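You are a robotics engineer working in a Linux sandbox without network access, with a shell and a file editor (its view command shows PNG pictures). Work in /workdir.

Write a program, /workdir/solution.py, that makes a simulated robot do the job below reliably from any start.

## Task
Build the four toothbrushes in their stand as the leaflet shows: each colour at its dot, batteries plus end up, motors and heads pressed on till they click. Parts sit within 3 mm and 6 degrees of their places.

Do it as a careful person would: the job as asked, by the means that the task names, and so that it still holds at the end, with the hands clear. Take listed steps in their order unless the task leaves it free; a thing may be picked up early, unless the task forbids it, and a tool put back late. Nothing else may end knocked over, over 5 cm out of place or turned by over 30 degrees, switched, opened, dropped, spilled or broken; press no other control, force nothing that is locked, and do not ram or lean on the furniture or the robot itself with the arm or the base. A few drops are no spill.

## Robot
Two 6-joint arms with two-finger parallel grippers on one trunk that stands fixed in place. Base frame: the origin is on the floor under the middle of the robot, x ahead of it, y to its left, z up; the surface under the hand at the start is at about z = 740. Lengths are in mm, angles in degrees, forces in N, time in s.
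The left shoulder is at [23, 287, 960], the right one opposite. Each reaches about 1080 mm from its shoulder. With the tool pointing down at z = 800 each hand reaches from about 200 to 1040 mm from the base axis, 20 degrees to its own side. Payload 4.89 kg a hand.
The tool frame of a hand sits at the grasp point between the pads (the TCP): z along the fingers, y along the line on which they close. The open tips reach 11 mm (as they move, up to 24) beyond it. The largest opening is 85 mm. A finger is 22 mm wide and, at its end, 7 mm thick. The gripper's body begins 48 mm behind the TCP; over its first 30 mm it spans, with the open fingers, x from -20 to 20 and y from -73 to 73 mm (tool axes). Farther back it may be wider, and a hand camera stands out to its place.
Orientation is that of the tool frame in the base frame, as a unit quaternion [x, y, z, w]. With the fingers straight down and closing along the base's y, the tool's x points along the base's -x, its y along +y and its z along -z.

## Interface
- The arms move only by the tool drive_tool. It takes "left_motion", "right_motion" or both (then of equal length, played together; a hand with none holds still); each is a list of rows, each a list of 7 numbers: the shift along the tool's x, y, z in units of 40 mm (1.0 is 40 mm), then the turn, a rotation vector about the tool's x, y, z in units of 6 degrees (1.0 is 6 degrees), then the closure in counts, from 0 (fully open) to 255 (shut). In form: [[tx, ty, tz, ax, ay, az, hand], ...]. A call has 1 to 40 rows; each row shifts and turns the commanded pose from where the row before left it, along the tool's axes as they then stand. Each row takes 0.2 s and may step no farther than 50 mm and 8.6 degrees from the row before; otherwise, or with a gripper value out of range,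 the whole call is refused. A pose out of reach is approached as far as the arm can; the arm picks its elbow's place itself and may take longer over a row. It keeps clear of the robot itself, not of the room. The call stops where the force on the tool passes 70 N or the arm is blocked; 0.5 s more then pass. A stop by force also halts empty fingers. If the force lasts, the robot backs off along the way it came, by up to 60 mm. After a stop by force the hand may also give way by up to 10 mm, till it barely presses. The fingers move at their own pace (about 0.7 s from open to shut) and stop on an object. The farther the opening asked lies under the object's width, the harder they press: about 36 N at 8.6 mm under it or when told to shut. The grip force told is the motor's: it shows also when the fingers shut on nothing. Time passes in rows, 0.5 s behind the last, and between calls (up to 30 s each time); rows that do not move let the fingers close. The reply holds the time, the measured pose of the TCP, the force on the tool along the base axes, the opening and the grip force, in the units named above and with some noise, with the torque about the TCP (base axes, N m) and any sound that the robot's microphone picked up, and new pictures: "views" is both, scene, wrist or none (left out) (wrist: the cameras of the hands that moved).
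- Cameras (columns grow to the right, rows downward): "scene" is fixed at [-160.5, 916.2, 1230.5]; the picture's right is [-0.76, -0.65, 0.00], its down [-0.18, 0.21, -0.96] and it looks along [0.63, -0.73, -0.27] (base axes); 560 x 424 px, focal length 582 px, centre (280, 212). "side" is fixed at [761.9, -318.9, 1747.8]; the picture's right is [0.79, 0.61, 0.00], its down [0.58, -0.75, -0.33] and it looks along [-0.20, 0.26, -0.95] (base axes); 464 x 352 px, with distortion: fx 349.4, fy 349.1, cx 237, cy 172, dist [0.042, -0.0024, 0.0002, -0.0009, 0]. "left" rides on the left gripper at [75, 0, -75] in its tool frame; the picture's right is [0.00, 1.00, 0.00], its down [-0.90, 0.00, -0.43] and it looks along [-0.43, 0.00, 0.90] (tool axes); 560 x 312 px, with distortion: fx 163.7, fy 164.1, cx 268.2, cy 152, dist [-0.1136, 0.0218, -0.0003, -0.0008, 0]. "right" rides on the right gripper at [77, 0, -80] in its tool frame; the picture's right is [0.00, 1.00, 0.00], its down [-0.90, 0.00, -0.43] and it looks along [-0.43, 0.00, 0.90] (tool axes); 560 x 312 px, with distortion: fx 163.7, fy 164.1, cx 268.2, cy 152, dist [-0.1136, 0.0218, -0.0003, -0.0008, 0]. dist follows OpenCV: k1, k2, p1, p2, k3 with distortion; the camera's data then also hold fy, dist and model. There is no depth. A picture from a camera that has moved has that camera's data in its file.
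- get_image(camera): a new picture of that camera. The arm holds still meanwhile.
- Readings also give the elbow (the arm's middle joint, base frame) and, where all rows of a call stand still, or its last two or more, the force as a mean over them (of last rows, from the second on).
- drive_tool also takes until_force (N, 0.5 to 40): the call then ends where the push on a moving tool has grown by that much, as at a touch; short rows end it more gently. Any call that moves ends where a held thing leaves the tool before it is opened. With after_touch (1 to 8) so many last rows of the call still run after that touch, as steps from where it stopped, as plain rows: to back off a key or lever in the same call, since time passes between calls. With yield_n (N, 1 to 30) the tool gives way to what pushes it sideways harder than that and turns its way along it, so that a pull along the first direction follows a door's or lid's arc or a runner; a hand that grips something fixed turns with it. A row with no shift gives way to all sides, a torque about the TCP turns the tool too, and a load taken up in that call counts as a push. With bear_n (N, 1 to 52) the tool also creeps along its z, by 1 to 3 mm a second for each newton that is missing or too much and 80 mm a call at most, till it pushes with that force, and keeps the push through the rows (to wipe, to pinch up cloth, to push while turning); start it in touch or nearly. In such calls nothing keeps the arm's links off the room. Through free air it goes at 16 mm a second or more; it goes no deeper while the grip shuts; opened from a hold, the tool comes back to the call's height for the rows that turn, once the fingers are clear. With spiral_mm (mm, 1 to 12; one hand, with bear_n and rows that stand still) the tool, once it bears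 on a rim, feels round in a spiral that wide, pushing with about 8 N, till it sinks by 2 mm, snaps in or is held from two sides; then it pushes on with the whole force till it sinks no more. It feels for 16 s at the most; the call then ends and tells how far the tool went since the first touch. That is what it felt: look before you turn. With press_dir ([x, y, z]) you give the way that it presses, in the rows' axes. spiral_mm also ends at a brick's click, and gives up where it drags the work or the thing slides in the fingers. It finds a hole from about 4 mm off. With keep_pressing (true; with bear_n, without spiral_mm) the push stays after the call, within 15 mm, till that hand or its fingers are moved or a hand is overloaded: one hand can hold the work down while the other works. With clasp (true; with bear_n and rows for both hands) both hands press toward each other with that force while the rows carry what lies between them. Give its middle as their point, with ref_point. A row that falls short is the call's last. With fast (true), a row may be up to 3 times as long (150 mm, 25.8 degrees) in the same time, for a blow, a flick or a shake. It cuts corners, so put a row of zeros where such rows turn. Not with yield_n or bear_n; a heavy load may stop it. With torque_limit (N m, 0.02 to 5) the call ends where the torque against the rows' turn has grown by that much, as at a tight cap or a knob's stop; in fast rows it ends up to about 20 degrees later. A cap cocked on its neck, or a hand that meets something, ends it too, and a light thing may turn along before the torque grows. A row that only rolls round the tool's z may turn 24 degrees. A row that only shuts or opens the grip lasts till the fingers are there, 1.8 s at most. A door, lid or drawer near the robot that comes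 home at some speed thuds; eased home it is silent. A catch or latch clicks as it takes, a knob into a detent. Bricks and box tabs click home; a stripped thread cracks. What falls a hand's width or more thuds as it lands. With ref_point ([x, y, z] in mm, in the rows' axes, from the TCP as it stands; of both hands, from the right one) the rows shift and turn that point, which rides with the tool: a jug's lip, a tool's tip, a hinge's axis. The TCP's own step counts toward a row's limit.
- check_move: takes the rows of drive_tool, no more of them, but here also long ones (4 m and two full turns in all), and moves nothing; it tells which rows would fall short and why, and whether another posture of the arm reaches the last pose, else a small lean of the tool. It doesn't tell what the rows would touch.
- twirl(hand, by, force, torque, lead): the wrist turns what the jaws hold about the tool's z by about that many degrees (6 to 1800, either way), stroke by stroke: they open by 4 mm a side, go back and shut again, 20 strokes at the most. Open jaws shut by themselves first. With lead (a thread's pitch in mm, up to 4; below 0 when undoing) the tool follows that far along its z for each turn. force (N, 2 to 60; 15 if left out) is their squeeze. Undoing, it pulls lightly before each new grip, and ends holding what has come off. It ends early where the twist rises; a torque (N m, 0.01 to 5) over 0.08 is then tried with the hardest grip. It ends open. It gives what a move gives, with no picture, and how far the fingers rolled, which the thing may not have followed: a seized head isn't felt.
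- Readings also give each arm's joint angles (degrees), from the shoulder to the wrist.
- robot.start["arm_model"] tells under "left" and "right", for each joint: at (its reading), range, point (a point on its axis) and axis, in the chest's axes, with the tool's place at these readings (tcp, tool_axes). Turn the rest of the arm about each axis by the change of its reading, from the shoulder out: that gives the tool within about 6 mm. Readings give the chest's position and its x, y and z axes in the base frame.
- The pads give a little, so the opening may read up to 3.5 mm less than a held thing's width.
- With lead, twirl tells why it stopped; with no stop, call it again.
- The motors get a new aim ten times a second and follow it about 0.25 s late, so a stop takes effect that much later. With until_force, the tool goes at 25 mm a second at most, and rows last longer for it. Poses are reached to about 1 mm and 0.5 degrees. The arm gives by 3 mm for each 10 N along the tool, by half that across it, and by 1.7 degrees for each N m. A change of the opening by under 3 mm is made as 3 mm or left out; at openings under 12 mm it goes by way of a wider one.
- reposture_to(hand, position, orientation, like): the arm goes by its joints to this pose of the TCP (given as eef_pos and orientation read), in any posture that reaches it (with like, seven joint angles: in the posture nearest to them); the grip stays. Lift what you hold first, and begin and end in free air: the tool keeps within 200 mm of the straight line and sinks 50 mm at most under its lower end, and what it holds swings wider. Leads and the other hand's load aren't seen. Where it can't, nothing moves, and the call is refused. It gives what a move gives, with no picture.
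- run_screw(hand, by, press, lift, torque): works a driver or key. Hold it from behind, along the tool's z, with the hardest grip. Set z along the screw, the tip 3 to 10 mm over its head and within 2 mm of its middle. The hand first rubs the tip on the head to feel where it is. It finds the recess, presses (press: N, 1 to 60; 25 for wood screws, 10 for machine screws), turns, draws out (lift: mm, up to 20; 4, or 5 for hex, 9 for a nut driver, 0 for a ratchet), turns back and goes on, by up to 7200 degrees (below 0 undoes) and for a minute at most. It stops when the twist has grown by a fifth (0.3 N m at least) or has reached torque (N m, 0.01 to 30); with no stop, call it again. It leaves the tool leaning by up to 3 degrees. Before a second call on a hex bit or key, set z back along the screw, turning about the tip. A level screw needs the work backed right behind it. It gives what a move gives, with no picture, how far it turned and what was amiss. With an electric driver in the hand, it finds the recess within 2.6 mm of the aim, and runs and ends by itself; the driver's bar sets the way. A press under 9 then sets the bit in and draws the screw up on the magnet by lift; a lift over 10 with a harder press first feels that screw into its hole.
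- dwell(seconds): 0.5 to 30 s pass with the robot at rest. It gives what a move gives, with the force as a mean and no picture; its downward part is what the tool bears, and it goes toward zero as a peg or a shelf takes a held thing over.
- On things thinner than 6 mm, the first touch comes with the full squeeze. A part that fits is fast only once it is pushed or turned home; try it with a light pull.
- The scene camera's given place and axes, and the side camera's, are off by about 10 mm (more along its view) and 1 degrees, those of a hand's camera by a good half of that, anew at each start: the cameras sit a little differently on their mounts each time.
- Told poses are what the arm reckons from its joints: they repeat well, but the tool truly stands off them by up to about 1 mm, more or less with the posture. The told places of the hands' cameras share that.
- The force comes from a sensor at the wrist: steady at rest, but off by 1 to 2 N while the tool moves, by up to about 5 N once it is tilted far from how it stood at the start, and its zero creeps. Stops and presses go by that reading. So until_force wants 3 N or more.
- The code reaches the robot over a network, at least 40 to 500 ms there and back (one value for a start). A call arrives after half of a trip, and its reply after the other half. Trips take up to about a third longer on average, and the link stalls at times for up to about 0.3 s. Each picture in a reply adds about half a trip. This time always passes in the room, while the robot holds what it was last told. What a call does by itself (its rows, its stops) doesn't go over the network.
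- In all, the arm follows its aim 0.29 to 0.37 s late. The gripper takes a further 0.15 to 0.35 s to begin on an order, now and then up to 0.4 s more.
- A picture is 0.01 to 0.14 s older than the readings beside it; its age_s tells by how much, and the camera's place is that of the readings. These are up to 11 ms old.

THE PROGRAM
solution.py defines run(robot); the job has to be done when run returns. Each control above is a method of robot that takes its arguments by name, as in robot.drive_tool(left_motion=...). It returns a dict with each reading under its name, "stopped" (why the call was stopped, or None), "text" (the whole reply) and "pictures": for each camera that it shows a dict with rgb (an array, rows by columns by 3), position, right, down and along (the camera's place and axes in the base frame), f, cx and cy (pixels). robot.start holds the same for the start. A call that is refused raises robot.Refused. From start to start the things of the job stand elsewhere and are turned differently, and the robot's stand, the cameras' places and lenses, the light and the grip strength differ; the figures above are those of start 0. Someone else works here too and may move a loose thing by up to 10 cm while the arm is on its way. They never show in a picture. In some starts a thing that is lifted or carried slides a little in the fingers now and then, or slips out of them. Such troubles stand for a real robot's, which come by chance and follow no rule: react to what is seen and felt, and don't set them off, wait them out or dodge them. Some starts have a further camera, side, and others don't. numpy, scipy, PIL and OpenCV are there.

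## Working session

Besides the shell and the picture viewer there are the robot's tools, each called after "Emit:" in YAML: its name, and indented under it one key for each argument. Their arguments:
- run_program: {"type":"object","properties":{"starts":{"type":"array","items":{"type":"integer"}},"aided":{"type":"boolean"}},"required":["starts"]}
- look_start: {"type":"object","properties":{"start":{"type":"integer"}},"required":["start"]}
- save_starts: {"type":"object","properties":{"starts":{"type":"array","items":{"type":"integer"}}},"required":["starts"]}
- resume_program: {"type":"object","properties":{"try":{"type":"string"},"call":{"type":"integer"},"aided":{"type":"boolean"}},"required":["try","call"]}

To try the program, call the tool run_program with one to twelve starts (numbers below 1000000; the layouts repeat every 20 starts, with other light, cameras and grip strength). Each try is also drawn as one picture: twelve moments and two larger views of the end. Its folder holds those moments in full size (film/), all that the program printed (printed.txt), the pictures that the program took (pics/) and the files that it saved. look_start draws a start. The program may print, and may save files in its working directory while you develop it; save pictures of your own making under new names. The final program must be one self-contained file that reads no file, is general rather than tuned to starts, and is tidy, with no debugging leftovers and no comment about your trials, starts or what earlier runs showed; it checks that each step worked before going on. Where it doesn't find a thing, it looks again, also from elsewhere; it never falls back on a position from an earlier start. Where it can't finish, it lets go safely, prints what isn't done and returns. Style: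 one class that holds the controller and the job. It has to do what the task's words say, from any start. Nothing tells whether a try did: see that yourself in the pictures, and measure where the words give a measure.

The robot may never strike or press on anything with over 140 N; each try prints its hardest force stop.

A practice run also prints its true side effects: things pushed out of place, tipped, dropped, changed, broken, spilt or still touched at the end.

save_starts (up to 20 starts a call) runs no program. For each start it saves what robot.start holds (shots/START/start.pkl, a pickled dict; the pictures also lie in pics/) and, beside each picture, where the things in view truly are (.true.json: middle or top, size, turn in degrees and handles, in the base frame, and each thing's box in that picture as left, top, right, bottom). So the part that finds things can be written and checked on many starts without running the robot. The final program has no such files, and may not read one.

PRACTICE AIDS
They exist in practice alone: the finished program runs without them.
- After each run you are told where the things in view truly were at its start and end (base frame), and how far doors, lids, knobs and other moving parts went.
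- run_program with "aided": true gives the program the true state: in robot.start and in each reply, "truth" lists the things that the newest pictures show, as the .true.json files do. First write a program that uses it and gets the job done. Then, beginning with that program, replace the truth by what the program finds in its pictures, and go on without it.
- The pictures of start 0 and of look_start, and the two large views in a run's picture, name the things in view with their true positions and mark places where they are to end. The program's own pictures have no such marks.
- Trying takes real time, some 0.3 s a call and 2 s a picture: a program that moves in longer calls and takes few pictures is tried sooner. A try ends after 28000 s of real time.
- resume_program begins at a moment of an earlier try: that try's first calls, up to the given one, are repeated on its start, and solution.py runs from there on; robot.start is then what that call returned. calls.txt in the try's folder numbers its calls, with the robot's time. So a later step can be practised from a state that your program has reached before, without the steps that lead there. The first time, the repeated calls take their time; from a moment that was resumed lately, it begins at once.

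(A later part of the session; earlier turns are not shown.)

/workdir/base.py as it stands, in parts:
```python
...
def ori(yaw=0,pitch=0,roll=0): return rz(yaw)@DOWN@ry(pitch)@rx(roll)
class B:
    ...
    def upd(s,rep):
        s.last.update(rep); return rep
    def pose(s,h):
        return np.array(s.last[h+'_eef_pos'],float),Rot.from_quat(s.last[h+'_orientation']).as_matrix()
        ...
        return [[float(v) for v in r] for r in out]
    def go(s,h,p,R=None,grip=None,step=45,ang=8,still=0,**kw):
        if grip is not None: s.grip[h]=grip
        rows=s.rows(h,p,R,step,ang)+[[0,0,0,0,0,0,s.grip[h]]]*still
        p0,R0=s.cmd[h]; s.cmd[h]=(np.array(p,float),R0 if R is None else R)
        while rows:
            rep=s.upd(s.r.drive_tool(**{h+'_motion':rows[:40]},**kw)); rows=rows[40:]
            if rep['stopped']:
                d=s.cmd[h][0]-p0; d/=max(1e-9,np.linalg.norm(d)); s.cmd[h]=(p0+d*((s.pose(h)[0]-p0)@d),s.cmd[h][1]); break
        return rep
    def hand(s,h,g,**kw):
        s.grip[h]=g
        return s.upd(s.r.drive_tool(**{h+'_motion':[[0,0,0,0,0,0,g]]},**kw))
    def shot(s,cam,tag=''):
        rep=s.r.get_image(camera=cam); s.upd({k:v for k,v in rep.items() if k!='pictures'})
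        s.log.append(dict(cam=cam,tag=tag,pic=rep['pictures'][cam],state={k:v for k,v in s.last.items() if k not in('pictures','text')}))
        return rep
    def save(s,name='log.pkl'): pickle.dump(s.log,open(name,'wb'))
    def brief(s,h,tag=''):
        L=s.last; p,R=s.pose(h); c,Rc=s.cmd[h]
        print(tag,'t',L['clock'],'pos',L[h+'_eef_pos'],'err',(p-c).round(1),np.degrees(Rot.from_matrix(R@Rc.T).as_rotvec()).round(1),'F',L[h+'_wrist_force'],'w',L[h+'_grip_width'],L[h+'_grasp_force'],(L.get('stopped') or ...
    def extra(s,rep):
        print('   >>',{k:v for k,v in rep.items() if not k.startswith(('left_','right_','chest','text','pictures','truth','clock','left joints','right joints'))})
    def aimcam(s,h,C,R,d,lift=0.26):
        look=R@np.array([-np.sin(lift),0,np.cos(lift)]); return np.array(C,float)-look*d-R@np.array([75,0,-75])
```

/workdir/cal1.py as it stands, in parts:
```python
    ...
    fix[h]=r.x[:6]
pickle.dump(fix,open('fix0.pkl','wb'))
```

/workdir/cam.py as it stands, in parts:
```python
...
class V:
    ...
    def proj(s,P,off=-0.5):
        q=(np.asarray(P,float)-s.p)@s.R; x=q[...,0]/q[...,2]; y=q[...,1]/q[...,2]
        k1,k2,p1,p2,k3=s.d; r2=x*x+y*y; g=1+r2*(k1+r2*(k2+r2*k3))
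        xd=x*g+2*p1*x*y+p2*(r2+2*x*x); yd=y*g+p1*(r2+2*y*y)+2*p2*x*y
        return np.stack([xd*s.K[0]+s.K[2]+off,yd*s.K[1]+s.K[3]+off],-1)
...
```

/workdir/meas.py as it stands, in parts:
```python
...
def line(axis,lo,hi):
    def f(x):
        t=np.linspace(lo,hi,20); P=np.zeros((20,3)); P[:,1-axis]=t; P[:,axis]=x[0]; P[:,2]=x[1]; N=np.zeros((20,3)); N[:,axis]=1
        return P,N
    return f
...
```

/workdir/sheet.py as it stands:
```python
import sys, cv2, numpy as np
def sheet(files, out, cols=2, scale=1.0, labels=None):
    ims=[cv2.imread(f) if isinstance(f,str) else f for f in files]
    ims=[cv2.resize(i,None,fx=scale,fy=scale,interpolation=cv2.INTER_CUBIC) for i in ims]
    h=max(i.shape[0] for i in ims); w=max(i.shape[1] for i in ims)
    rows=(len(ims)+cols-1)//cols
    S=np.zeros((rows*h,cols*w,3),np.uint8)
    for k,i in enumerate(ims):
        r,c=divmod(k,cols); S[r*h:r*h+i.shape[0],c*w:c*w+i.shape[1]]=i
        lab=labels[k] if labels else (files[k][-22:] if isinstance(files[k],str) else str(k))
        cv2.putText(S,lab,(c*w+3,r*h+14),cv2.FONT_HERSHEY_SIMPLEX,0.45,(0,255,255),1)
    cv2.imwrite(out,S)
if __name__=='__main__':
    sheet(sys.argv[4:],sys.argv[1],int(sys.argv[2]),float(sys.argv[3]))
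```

View /workdir/v/a.png

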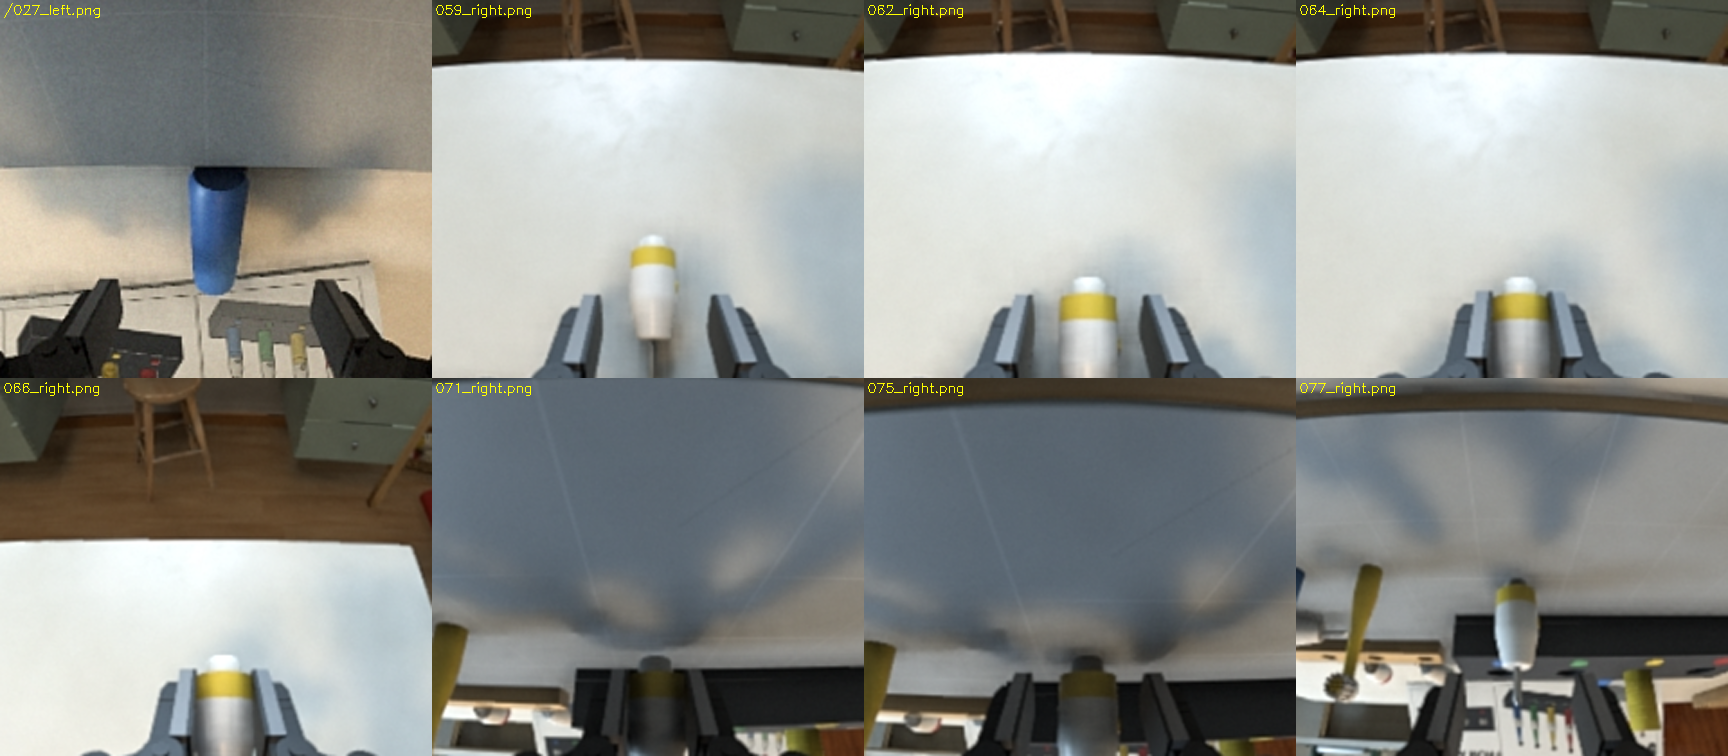

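```bash
cd /workdir; tail -2 runs/005_start0/calls.txt; cat > exp5.py <<'E'
def run(robot):
    b=B(robot); t=time.time()
    h='right'; H=lambda j:np.array([669.3,99.55-60.1*j])
    b.grip[h]=120
    M=np.array([576,-70,785.])
    b.go(h,[560,-70,930],ori(0),grip=0)
    for yaw,pitch,d in [(0,-40,80),(-45,-40,80),(-90,-30,85),(-90,0,130)]:
        R=ori(yaw,pitch); p=b.aimcam(h,M,R,d,.15); p[2]=max(p[2],850); b.go(h,p+[0,0,30],R); b.go(h,p,R,still=1); b.brief(h,'motor'); b.shot(h,'motor'); b.go(h,p+[0,0,30],R)
    b.go(h,[576,-70,900],ori(-90),grip=120); b.go(h,[576,-70,785],still=1); b.shot(h,'pre'); b.hand(h,255); b.brief(h,'grip')
    b.go(h,[576,-70,900],still=1); b.shot(h,'held')
    b.go(h,[*H(1),900],ori(0)); b.go(h,[*H(1),872],still=1); b.shot(h,'over')
    r=b.go(h,[*H(1),850],until_force=4,step=2); b.brief(h,'touch'); b.extra(r); b.shot(h,'touch')
    for n in (8,14,20,28,36):
        r=b.upd(robot.drive_tool(**{h+'_motion':[[0,0,0,0,0,0,b.grip[h]]]*4},bear_n=n)); b.brief(h,f'bear {n}'); b.extra(r)
    b.shot(h,'pressed'); b.cmd[h]=b.pose(h)
    b.hand(h,120); b.brief(h,'open'); b.go(h,[*H(1),960],still=1); b.shot(h,'done')
    for yaw,pitch,d in [(0,-40,80),(-60,-40,80)]:
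        R=ori(yaw,pitch); p=b.aimcam(h,[*H(1),870],R,d,.15); p[2]=max(p[2],925); b.go(h,p+[0,0,30],R,grip=0); b.go(h,p,R,still=1); b.brief(h,'motor'); b.shot(h,'motor'); b.go(h,p+[0,0,30],R)
    for yaw,pitch,C in [(0,-40,[561,-205,790]),(-90,-40,[561,-155,790]),(-45,-40,[561,-155,790])]:
        R=ori(yaw,pitch); p=b.aimcam(h,C,R,70,.2); p[2]=max(p[2],845); b.go(h,p+[0,0,80],R); b.go(h,p,R,still=1); b.brief(h,'head'); b.shot(h,'head'); b.go(h,p+[0,0,80],R)
    b.save(); print('real',time.time()-t)
E
cat base.py exp5.py > solution.py
```

```text
63 132.4 s drive_tool
64 132.6 s get_image
```

Emit:
resume_program:
  try: "005_start0"
  call: 63

```text
start 0: the program ran to its end; ended at 207 s after 57 calls; force stops 0; side effects: none; picture: runs/006_start0/film.png
truly, at the start (base frame, mm): toothbrush barrel middle [793.0, 332.0, 777.0], turned -97.0 degrees; toothbrush battery middle [597.0, 168.0, 777.0], turned 175.0 degrees; toothbrush barrel middle [744.0, 321.0, 789.0], turned -111.0 degrees; toothbrush battery middle [495.0, -2.0, 777.0], turned -163.0 degrees; toothbrush barrel middle [753.0, 249.0, 789.0], turned 158.0 degrees; toothbrush battery middle [664.0, 373.0, 765.0], turned 137.0 degrees; toothbrush barrel middle [811.0, 64.0, 752.0], turned 89.0 degrees; toothbrush battery middle [491.0, 66.0, 777.0], turned 94.0 degrees; red banded motor middle [744.0, -225.0, 766.0], turned -5.0 degrees; brush head middle [559.0, -305.0, 790.0], turned -90.0 degrees; yellow banded motor middle [651.0, -392.0, 752.0], turned 90.0 degrees; brush head middle [559.0, -155.0, 790.0], turned -90.0 degrees; green banded motor middle [754.0, -160.0, 764.0], turned 113.0 degrees; brush head middle [559.0, -255.0, 790.0], turned -90.0 degrees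; blue banded motor middle [629.0, -241.0, 764.0], turned -8.0 degrees; brush head middle [559.0, -205.0, 790.0], turned -90.0 degrees
truly, at the end (base frame, mm): toothbrush barrel middle [793.0, 332.0, 777.0], turned -97.0 degrees; toothbrush battery middle [597.0, 168.0, 777.0], turned 175.0 degrees; toothbrush barrel middle [669.0, 40.0, 797.0], turned -147.0 degrees; toothbrush battery middle [670.0, 40.0, 799.0], turned -153.0 degrees; toothbrush barrel middle [753.0, 249.0, 789.0], turned 158.0 degrees; toothbrush battery middle [664.0, 373.0, 765.0], turned 137.0 degrees; toothbrush barrel middle [811.0, 64.0, 752.0], turned 89.0 degrees; toothbrush battery middle [491.0, 66.0, 777.0], turned 94.0 degrees; red banded motor middle [744.0, -226.0, 766.0], turned -71.0 degrees; brush head middle [559.0, -305.0, 790.0], turned -90.0 degrees; yellow banded motor middle [669.0, 40.0, 864.0], turned -90.0 degrees; brush head middle [559.0, -155.0, 790.0], turned -90.0 degrees; green banded motor middle [755.0, -160.0, 764.0], turned 113.0 degrees; brush head middle [559.0, -255.0, 790.0], turned -90.0 degrees; blue banded motor middle [629.0, -241.0, 764.0], turned -8.0 degrees; brush head middle [559.0, -205.0, 790.0], turned -90.0 degrees
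motor t 137.4 pos [620.7, -70.2, 849.5] err [-1.  -0.2 -0.5] [-0.1  0.  -0. ] F [0.9, 0.4, -1.7] w 85.3 0.0 
motor t 142.1 pos [607.8, -102.5, 849.7] err [-0.5 -0.2 -0.3] [ 0.  -0.1  0.1] F [1.3, 1.0, -1.9] w 85.3 0.0 
motor t 146.7 pos [575.1, -120.1, 849.1] err [-0.9 -0.7 -0.9] [-0.3 -0.1 -0.2] F [0.7, 0.6, -1.5] w 85.3 0.0 
motor t 151.1 pos [575.5, -125.6, 849.3] err [-0.5 -0.  -0.7] [-0.4 -0.1 -0.2] F [0.3, 1.0, 0.1] w 85.3 0.1 
grip t 157.9 pos [575.6, -69.9, 784.6] err [-0.4  0.1 -0.4] [-0.2 -0.1 -0.2] F [-0.2, 0.9, -0.8] w 24.1 35.7 
touch t 167.1 pos [669.5, 39.2, 860.8] err [ 0.2 -0.2  0. ] [-0.1  0.  -0.5] F [0.4, 0.9, 0.8] w 24.1 36.0 stopped in row 8 (right hand): the force on the tool changed
   >> {'stopped': "stopped in row 8 (right hand): the force on the tool changed by as much as was asked; the commanded pose now lies on the row's line, as far along as the tool got", 'stopped in row 8 (right hand)': "the force on the tool changed by as much as was asked; the commanded pose now lies on the row's line, as far along as the tool got"}
bear 8 t 169.1 pos [669.9, 39.5, 860.6] err [ 0.6  0.1 -0.2] [ 0.  -0.1 -0.5] F [-0.2, 0.6, 7.9] w 24.1 35.4 
   >> {'stopped': None}
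bear 14 t 170.7 pos [670.3, 39.5, 860.5] err [ 1.   0.1 -0.3] [ 0.  -0.2 -0.3] F [-0.4, 0.6, 12.4] w 24.1 35.4 
   >> {'stopped': None}
bear 20 t 172.4 pos [670.7, 39.8, 860.3] err [ 1.4  0.4 -0.5] [ 0.1 -0.3 -0.3] F [-1.1, 0.4, 19.6] w 24.1 36.0 
   >> {'stopped': None}
bear 28 t 174.0 pos [670.0, 40.1, 859.1] err [ 0.7  0.7 -1.7] [ 0.1 -0.3 -0.3] F [-2.4, 0.0, 26.6] w 24.1 35.6 
   >> {'stopped': None, 'heard': 'snap'}
bear 36 t 175.7 pos [670.1, 40.3, 859.0] err [ 0.8  0.9 -1.8] [ 0.1 -0.5 -0.3] F [-2.9, -0.3, 36.0] w 24.1 35.7 
   >> {'stopped': None}
open t 178.3 pos [670.2, 40.5, 859.5] err [0.1 0.2 0.5] [-0.1  0.1 -0.1] F [-0.1, 0.6, -0.6] w 44.7 0.0 
motor t 183.3 pos [714.5, 38.7, 905.7] err [ -0.5  -0.7 -19.3] [-0.3  0.6  0.1] F [1.9, 0.8, -0.7] w 84.7 0.1 
motor t 188.5 pos [691.8, -0.7, 906.3] err [ -0.3  -0.6 -18.7] [-0.4  0.3  0.3] F [1.6, 1.4, -1.9] w 84.7 0.0 
head t 193.9 pos [611.3, -206.3, 827.7] err [ -0.6  -1.3 -17.3] [-0.3  0.5  0.1] F [1.0, 0.8, -0.6] w 84.7 0.0 
head t 200.3 pos [560.8, -207.1, 827.9] err [ -0.2  -1.2 -17.1] [-0.3  0.5  0.2] F [1.8, 1.5, -1.9] w 84.7 0.0 
head t 205.4 pos [596.6, -192.8, 827.7] err [ -0.4  -1.8 -17.3] [-0.   0.3  0. ] F [1.0, 0.2, -1.7] w 84.7 0.1 
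real 125.60175275802612
```

```bash
cd /workdir; cat > m3.py <<'E'
from cam import *
from sheet import sheet
fix=pickle.load(open('fix0.pkl','rb'))
L=pickle.load(open('runs/006_start0/log.pkl','rb'))
vs=[V(l['pic'],l['tag'],fix.get(l['cam'])) for l in L]
def side(v,base,h=84,w=20,res=.1,z0=-4,u=np.array([0,0,1.])):
    base=np.array(base,float); e=np.cross(u,v.p-base); e/=np.linalg.norm(e)
    Z,W=np.meshgrid(np.arange(h,z0,-res),np.arange(-w,w,res),indexing='ij')
    uv=v.proj(base+Z[...,None]*u+W[...,None]*e).astype(np.float32)
    im=cv2.remap(v.rgb,uv[...,0],uv[...,1],cv2.INTER_CUBIC)[...,::-1].copy()
    im=(255*(im/255.)**.7).astype(np.uint8)
    for z in range(0,h,5):
        y=int((h-z)/res); cv2.line(im,(0,y),(20 if z%10==0 else 8,y),(0,0,255),1)
        if z%10==0: cv2.putText(im,str(z),(22,y+4),0,.4,(0,0,255))
    for x in range(-15,16,5):
        for z in range(0,h,5): cv2.circle(im,(int((x+w)/res),int((h-z)/res)),1,(255,0,255),-1)
    return im
if __name__=='__main__':
  print([(i,v.name,v.p.round()) for i,v in enumerate(vs)])
  ims=[side(vs[i],[576,-70,752]) for i in (0,1,2)]+[side(vs[10],[669.3,39.6,827])]+[side(vs[12],[561.3,-205,752]),side(vs[13],[561.3,-155,752]),side(vs[14],[561.3,-155,752]),side(vs[11],[669.3,39.6,827])]
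  sheet(ims,'v/a.png',4,1)
E
python3 m3.py
```

```text
[(0, 'motor', array([510., -76., 856.])), (1, 'motor', array([525., -28., 856.])), (2, 'motor', array([571., -11., 874.])), (3, 'motor', array([571., -44., 925.])), (4, 'pre', array([570.,  11., 861.])), (5, 'held', array([571.,  11., 975.])), (6, 'over', array([588.,  35., 947.])), (7, 'touch', array([588.,  34., 937.])), (8, 'pressed', array([589.,  35., 935.])), (9, 'done', array([ 588.,   34., 1018.])), (10, 'motor', array([603.,  33., 913.])), (11, 'motor', array([631.,  93., 912.])), (12, 'head', array([ 500., -212.,  835.])), (13, 'head', array([555., -96., 834.])), (14, 'head', array([ 514., -118.,  834.]))]
```

View /workdir/v/a.png

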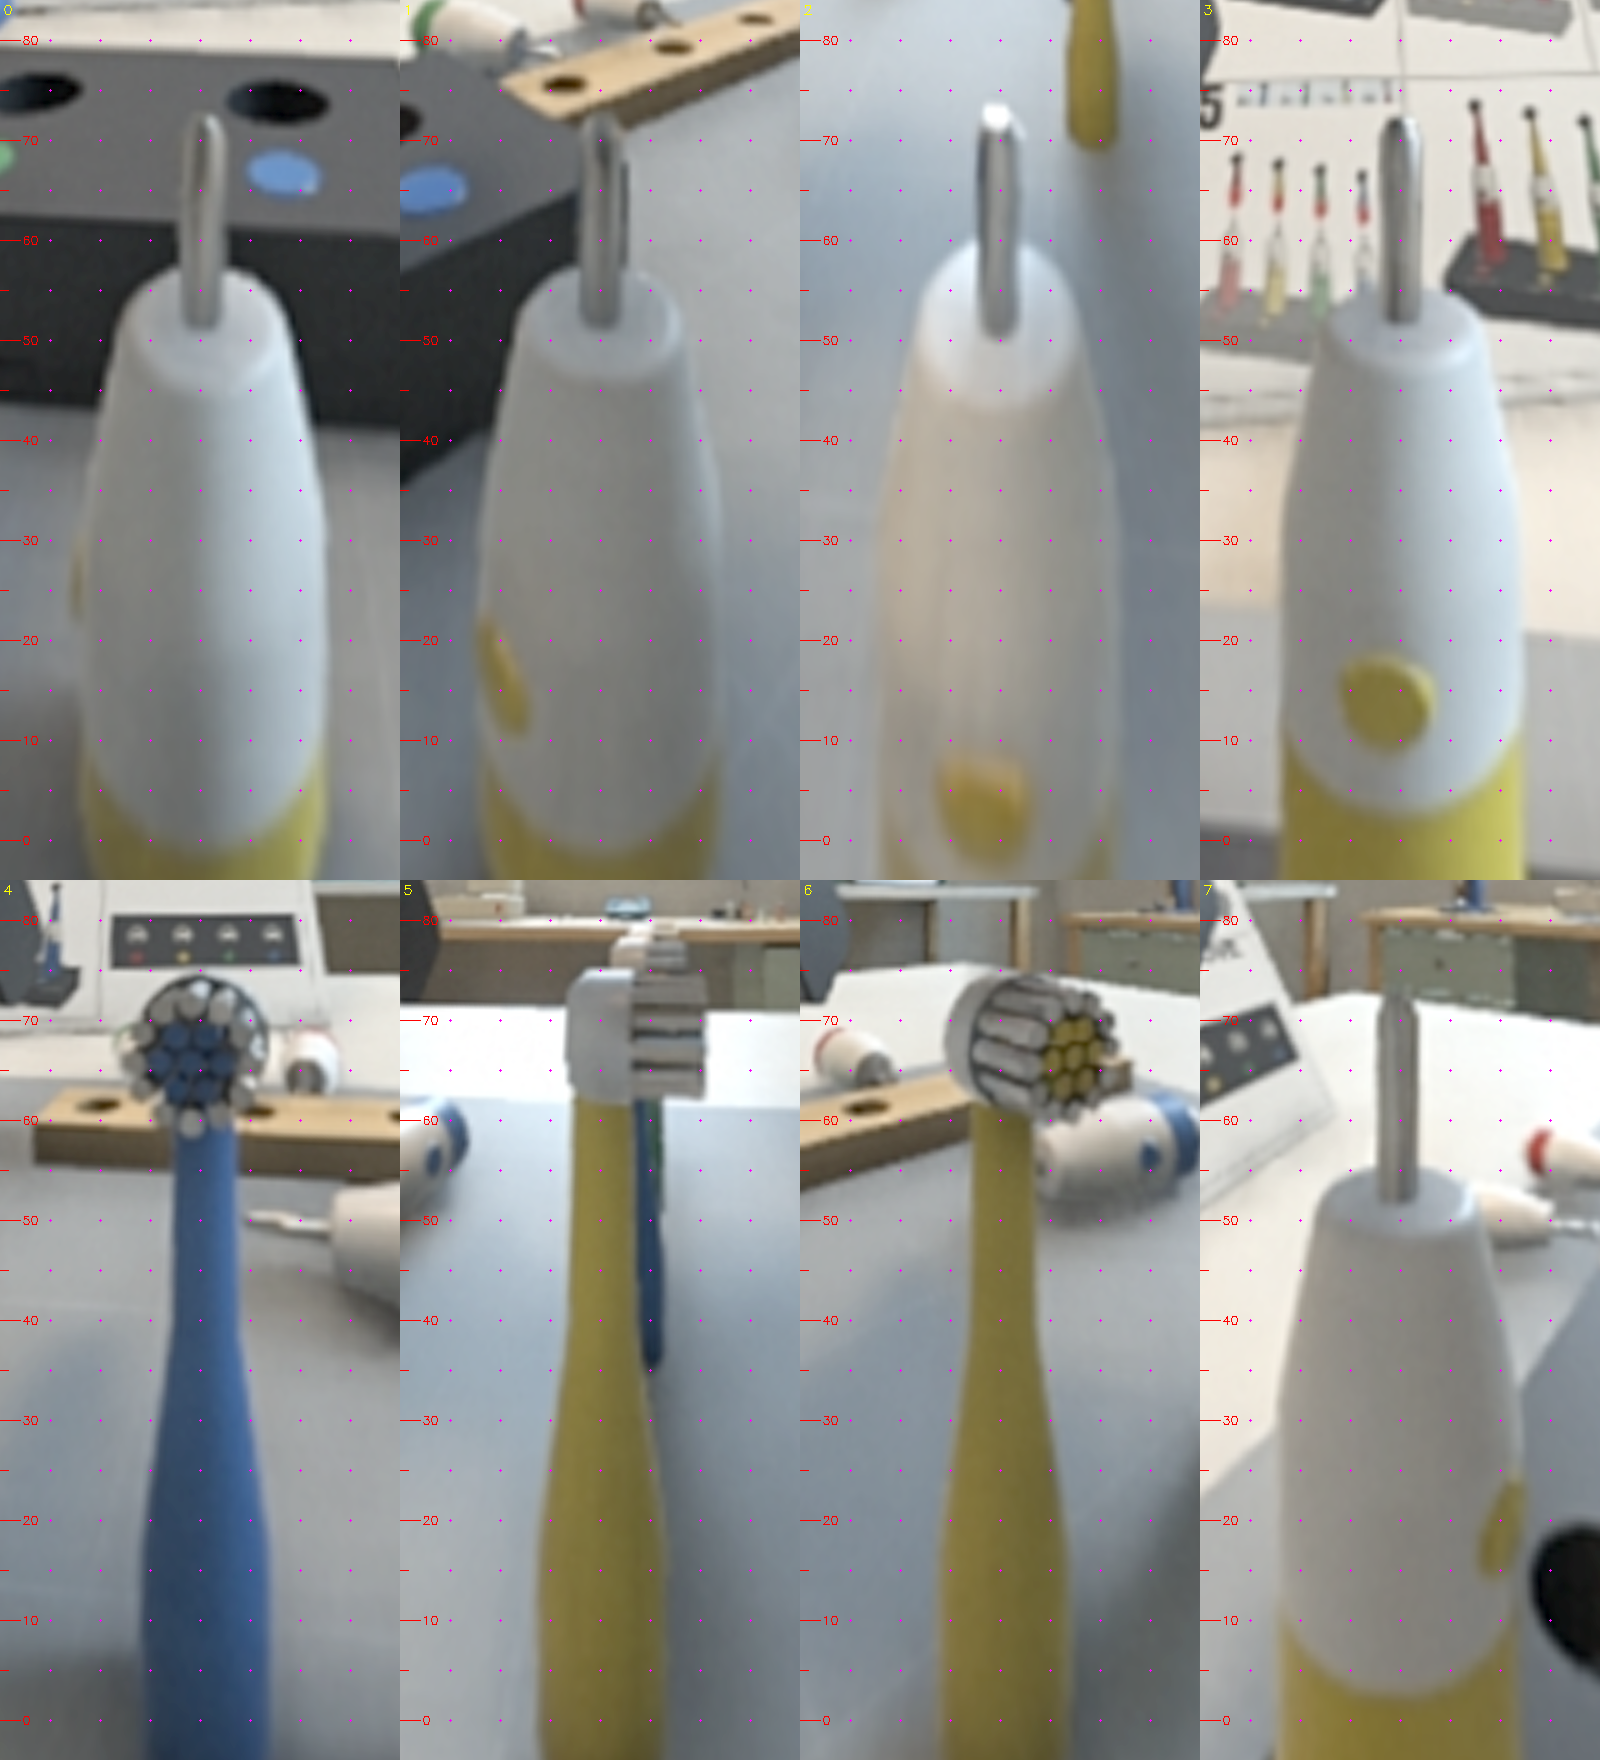

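```bash
cd /workdir
tail -2 runs/006_start0/calls.txt; python3 - <<'E'
s=open('base.py').read()
s=s.replace("        return rep\n    def hand","""        if not kw and not rep['stopped'] and np.linalg.norm(s.pose(h)[0]-s.cmd[h][0])>1.6 and resync:
            print('resync',(s.pose(h)[0]-s.cmd[h][0]).round(1)); t=s.cmd[h]; s.cmd[h]=s.pose(h); return s.go(h,*t,still=still,resync=False)
        return rep
    def hand""").replace("still=0,**kw","still=0,resync=True,**kw")
open('base.py','w').write(s)
E
cat > exp6.py <<'E'
def run(robot):
    b=B(robot); t=time.time()
    h='right'; H=np.array([669.3,39.7])
    b.go(h,[561.3,-155,900],ori(0),grip=150)
    b.go(h,[561.3,-155,816],still=1); b.brief(h,'pre'); b.shot(h,'pre'); b.hand(h,255); b.brief(h,'grip'); b.shot(h,'grip')
    b.go(h,[561.3,-155,830],step=3,still=1); b.brief(h,'lift');
    b.go(h,[561.3,-155,900],still=1); b.brief(h,'lift'); b.shot(h,'held')
    b.go(h,[561.3,-155,990]); b.go(h,[*H,990]); b.go(h,[*H,970],still=1); b.brief(h,'over'); b.shot(h,'over'); b.shot('scene')
    r=b.go(h,[*H,935],until_force=4,step=2); b.brief(h,'touch'); b.shot(h,'touch'); b.shot('scene')
    if b.pose(h)[0][2]<955:
      for n in (8,14,20,28):
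        r=b.upd(robot.drive_tool(**{h+'_motion':[[0,0,0,0,0,0,b.grip[h]]]*4},bear_n=n)); b.brief(h,f'bear {n}'); b.extra(r)
        if r.get('heard'): break
      b.shot(h,'pressed'); b.cmd[h]=b.pose(h)
      b.hand(h,120); b.brief(h,'open'); b.go(h,[*H,1020],still=1); b.shot(h,'done'); b.shot('scene')
    b.save(); print('real',time.time()-t)
E
cat base.py exp6.py > solution.py
```

```text
119 205.7 s get_image
120 207.1 s drive_tool
```

Emit:
resume_program:
  try: "006_start0"
  call: 120

```text
start 0: the program ran to its end; ended at 229 s after 17 calls; force stops 0; side effects: brush yellow head is still touched; picture: runs/007_start0/film.png
truly, at the start (base frame, mm): toothbrush barrel middle [793.0, 332.0, 777.0], turned -97.0 degrees; toothbrush battery middle [597.0, 168.0, 777.0], turned 175.0 degrees; toothbrush barrel middle [744.0, 321.0, 789.0], turned -111.0 degrees; toothbrush battery middle [495.0, -2.0, 777.0], turned -163.0 degrees; toothbrush barrel middle [753.0, 249.0, 789.0], turned 158.0 degrees; toothbrush battery middle [664.0, 373.0, 765.0], turned 137.0 degrees; toothbrush barrel middle [811.0, 64.0, 752.0], turned 89.0 degrees; toothbrush battery middle [491.0, 66.0, 777.0], turned 94.0 degrees; red banded motor middle [744.0, -225.0, 766.0], turned -5.0 degrees; brush head middle [559.0, -305.0, 790.0], turned -90.0 degrees; yellow banded motor middle [651.0, -392.0, 752.0], turned 90.0 degrees; brush head middle [559.0, -155.0, 790.0], turned -90.0 degrees; green banded motor middle [754.0, -160.0, 764.0], turned 113.0 degrees; brush head middle [559.0, -255.0, 790.0], turned -90.0 degrees; blue banded motor middle [629.0, -241.0, 764.0], turned -8.0 degrees; brush head middle [559.0, -205.0, 790.0], turned -90.0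 degrees
truly, at the end (base frame, mm): toothbrush barrel middle [793.0, 332.0, 777.0], turned -97.0 degrees; toothbrush battery middle [597.0, 168.0, 777.0], turned 175.0 degrees; toothbrush barrel middle [670.0, 40.0, 799.0], turned -147.0 degrees; toothbrush barrel middle [753.0, 249.0, 789.0], turned 158.0 degrees; toothbrush battery middle [664.0, 373.0, 765.0], turned 137.0 degrees; toothbrush barrel middle [811.0, 64.0, 752.0], turned 89.0 degrees; toothbrush battery middle [491.0, 66.0, 777.0], turned 94.0 degrees; red banded motor middle [744.0, -226.0, 766.0], turned -71.0 degrees; brush head middle [559.0, -305.0, 790.0], turned -90.0 degrees; yellow banded motor middle [671.0, 40.0, 865.0], turned -90.0 degrees; brush head middle [669.0, 40.0, 930.0], turned -90.0 degrees; green banded motor middle [755.0, -160.0, 764.0], turned 113.0 degrees; brush head middle [559.0, -255.0, 790.0], turned -90.0 degrees; blue banded motor middle [629.0, -241.0, 764.0], turned -8.0 degrees; brush head middle [559.0, -205.0, 790.0], turned -90.0 degrees; toothbrush stand middle [661.0, 10.0, 769.0], turned -90.0 degrees
pre t 211.0 pos [560.5, -155.5, 816.3] err [-0.8 -0.5  0.3] [-0.2  0.2  0. ] F [-0.1, 0.8, -0.8] w 34.8 0.0 
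grip t 213.0 pos [560.6, -155.5, 816.2] err [-0.7 -0.5  0.2] [-0.2  0.2  0. ] F [0.3, 1.0, -0.3] w 12.5 35.9 
lift t 215.4 pos [560.7, -155.5, 829.8] err [-0.6 -0.5 -0.2] [-0.2  0.2  0. ] F [1.3, 1.2, 0.2] w 12.5 36.0 
lift t 216.8 pos [560.7, -154.8, 899.9] err [-0.6  0.2 -0.1] [-0.2  0.2  0. ] F [-0.3, 0.8, 0.0] w 12.5 35.1 
resync [-1.1  0.9 -0.9]
over t 224.3 pos [669.3, 38.6, 969.3] err [ 0.  -1.1 -0.7] [ 0.1 -0.2  0. ] F [0.1, 1.7, -0.4] w 12.5 35.7 
touch t 227.8 pos [669.8, 39.1, 955.8] err [ 0.5 -0.6  0. ] [ 0.1 -0.1  0. ] F [0.0, 1.2, -1.5] w 12.5 35.8 stopped in row 10 (right hand): the force on the tool change
real 41.31242823600769
```

```bash
cd /workdir; tail -2 runs/007_start0/calls.txt; cat > exp7.py <<'E'
def run(robot):
    b=B(robot); t=time.time()
    h='right'; H=np.array([669.3,39.7]); b.grip[h]=255
    for n in (5,8,14,20,28,36):
        r=b.upd(robot.drive_tool(**{h+'_motion':[[0,0,0,0,0,0,b.grip[h]]]*5},bear_n=n)); b.brief(h,f'bear {n}'); b.extra(r)
        if r.get('heard'): break
    b.shot(h,'pressed'); b.cmd[h]=b.pose(h)
    b.hand(h,120); b.brief(h,'open'); b.go(h,[*H,1020],still=1); b.shot(h,'done'); b.shot('scene')
    b.save(); print('real',time.time()-t)
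E
cat base.py exp7.py > solution.py
```

```text
136 228.1 s get_image
137 228.4 s get_image
```

Emit:
resume_program:
  try: "007_start0"
  call: 135

```text
start 0: the program ran to its end; ended at 241 s after 10 calls; force stops 0; side effects: none; picture: runs/008_start0/film.png
truly, at the start (base frame, mm): toothbrush barrel middle [793.0, 332.0, 777.0], turned -97.0 degrees; toothbrush battery middle [597.0, 168.0, 777.0], turned 175.0 degrees; toothbrush barrel middle [744.0, 321.0, 789.0], turned -111.0 degrees; toothbrush battery middle [495.0, -2.0, 777.0], turned -163.0 degrees; toothbrush barrel middle [753.0, 249.0, 789.0], turned 158.0 degrees; toothbrush battery middle [664.0, 373.0, 765.0], turned 137.0 degrees; toothbrush barrel middle [811.0, 64.0, 752.0], turned 89.0 degrees; toothbrush battery middle [491.0, 66.0, 777.0], turned 94.0 degrees; red banded motor middle [744.0, -225.0, 766.0], turned -5.0 degrees; brush head middle [559.0, -305.0, 790.0], turned -90.0 degrees; yellow banded motor middle [651.0, -392.0, 752.0], turned 90.0 degrees; brush head middle [559.0, -155.0, 790.0], turned -90.0 degrees; green banded motor middle [754.0, -160.0, 764.0], turned 113.0 degrees; brush head middle [559.0, -255.0, 790.0], turned -90.0 degrees; blue banded motor middle [629.0, -241.0, 764.0], turned -8.0 degrees; brush head middle [559.0, -205.0, 790.0], turned -90.0 degrees
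truly, at the end (base frame, mm): toothbrush barrel middle [793.0, 332.0, 777.0], turned -97.0 degrees; toothbrush battery middle [597.0, 168.0, 777.0], turned 175.0 degrees; toothbrush barrel middle [669.0, 40.0, 797.0], turned -147.0 degrees; toothbrush barrel middle [753.0, 249.0, 789.0], turned 158.0 degrees; toothbrush battery middle [664.0, 373.0, 765.0], turned 137.0 degrees; toothbrush barrel middle [811.0, 64.0, 752.0], turned 89.0 degrees; toothbrush battery middle [491.0, 66.0, 777.0], turned 94.0 degrees; red banded motor middle [744.0, -226.0, 766.0], turned -71.0 degrees; brush head middle [559.0, -305.0, 790.0], turned -90.0 degrees; yellow banded motor middle [669.0, 40.0, 864.0], turned -91.0 degrees; brush head middle [667.0, 40.0, 918.0], turned -90.0 degrees; green banded motor middle [755.0, -160.0, 764.0], turned 113.0 degrees; brush head middle [559.0, -255.0, 790.0], turned -90.0 degrees; blue banded motor middle [629.0, -241.0, 764.0], turned -8.0 degrees; brush head middle [559.0, -205.0, 790.0], turned -90.0 degrees; toothbrush stand middle [661.0, 10.0, 769.0], turned -90.0 degrees
bear 5 t 229.7 pos [670.1, 39.4, 954.1] err [ 0.   0.2 -1.7] [ 0.1 -0.1  0. ] F [-0.3, 0.9, 3.9] w 12.5 35.8 
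   >> {'stopped': None}
bear 8 t 231.5 pos [669.6, 39.3, 951.1] err [-0.5  0.1 -4.7] [ 0.1 -0.2 -0. ] F [0.7, 0.4, 5.2] w 12.5 35.7 
   >> {'stopped': None}
bear 14 t 233.3 pos [670.0, 39.6, 948.7] err [-0.1  0.4 -7.1] [ 0.2 -0.3 -0. ] F [-0.4, 1.1, 13.4] w 12.5 35.2 
   >> {'stopped': None}
bear 20 t 235.2 pos [670.2, 39.1, 944.2] err [  0.1  -0.1 -11.6] [ 0.1 -0.3 -0. ] F [-0.1, 0.7, 15.1] w 12.5 36.1 
   >> {'stopped': None, 'heard': 'snap'}
open t 237.4 pos [670.0, 39.2, 943.2] err [-0.2  0.1 -1. ] [0. 0. 0.] F [0.7, 1.2, -0.1] w 44.7 0.1 
resync [-0.2  0.4 -8.9]
real 35.38326573371887
```

```bash
cd /workdir
cat > exp8.py <<'E'
def run(robot):
    b=B(robot); t=time.time()
    T={}
    def note(rep):
        for x in rep.get('truth',[]): T[(x['name'],tuple(np.round(np.array(x['centre'])/15)))]=x
    note(robot.start)
    hs=[x['centre'] for x in T.values() if x['name']=='brush head']
    O=np.array([hs[0][0]+110.3,max(x[1] for x in hs)+164.5,752])
    things=list(T.values())
    def go(h,p,R):
        rows=b.rows(h,p,R,90,16); b.cmd[h]=(np.array(p,float),R)
        rep=b.upd(robot.drive_tool(**{h+'_motion':rows+[[0]*7]*2},fast=True))
        if rep['stopped'] or np.linalg.norm(b.pose(h)[0]-p)>3: b.brief(h,'short'); b.cmd[h]=b.pose(h)
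    def shot(h,tag):
        rep=b.shot(h,tag); b.log[-1]['truth']=rep.get('truth')
    park={'left':[430,430,1010],'right':[430,-430,1010]}
    go('left',[560,190,1020],ori()); go('right',[560,-190,1020],ori())
    shot('left','lookout'); shot('right','lookout')
    for h,o,s in (('left','right',1),('right','left',-1)):
        go(o,park[o],ori())
        D=O+[-32,0,33]
        for yaw,pitch,roll,d in [(0,0,0,175),(0,20,0,190),(0,-30,0,165),(-85*s,0,0,175),(0,0,-25*s,175),(85*s,0,0,175)]:
            R=ori(yaw,pitch,roll); p=b.aimcam(h,D,R,d); p[2]=max(p[2],O[2]+125); go(h,p,R); shot(h,'cal')
        for x,y,yaw in [(-60,130,80),(-40,300,80),(60,400,0),(90,220,0),(90,40,0),(-140,60,0),(-140,230,0),(-140,400,0)]:
            R=ori(yaw*s); c=O+[x-30*(yaw==0),y*s-30*s*(yaw!=0),225]; go(h,c-R@[75,0,-75],R); shot(h,'survey')
        mine=[x for x in things if (('barrel' in x['name'] or 'battery' in x['name'])==(h=='left'))]
        mine.sort(key=lambda x:x['centre'][1])
        for i,x in enumerate(mine):
            for yaw in ([0,70*s] if i%2 else [70*s,0]):
                go(h,[*x['centre'][:2],O[2]+118],ori(yaw)); shot(h,('close',x['name'],x['centre']))
        go(h,[560,250*s,1000],ori())
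    pickle.dump(dict(log=b.log,things=things,O=O,start={k:v for k,v in robot.start.items() if k!='pictures'}),open('log.pkl','wb')); print('real',time.time()-t)
E
cat base.py exp8.py > solution.py
```

```text
(no output)
```

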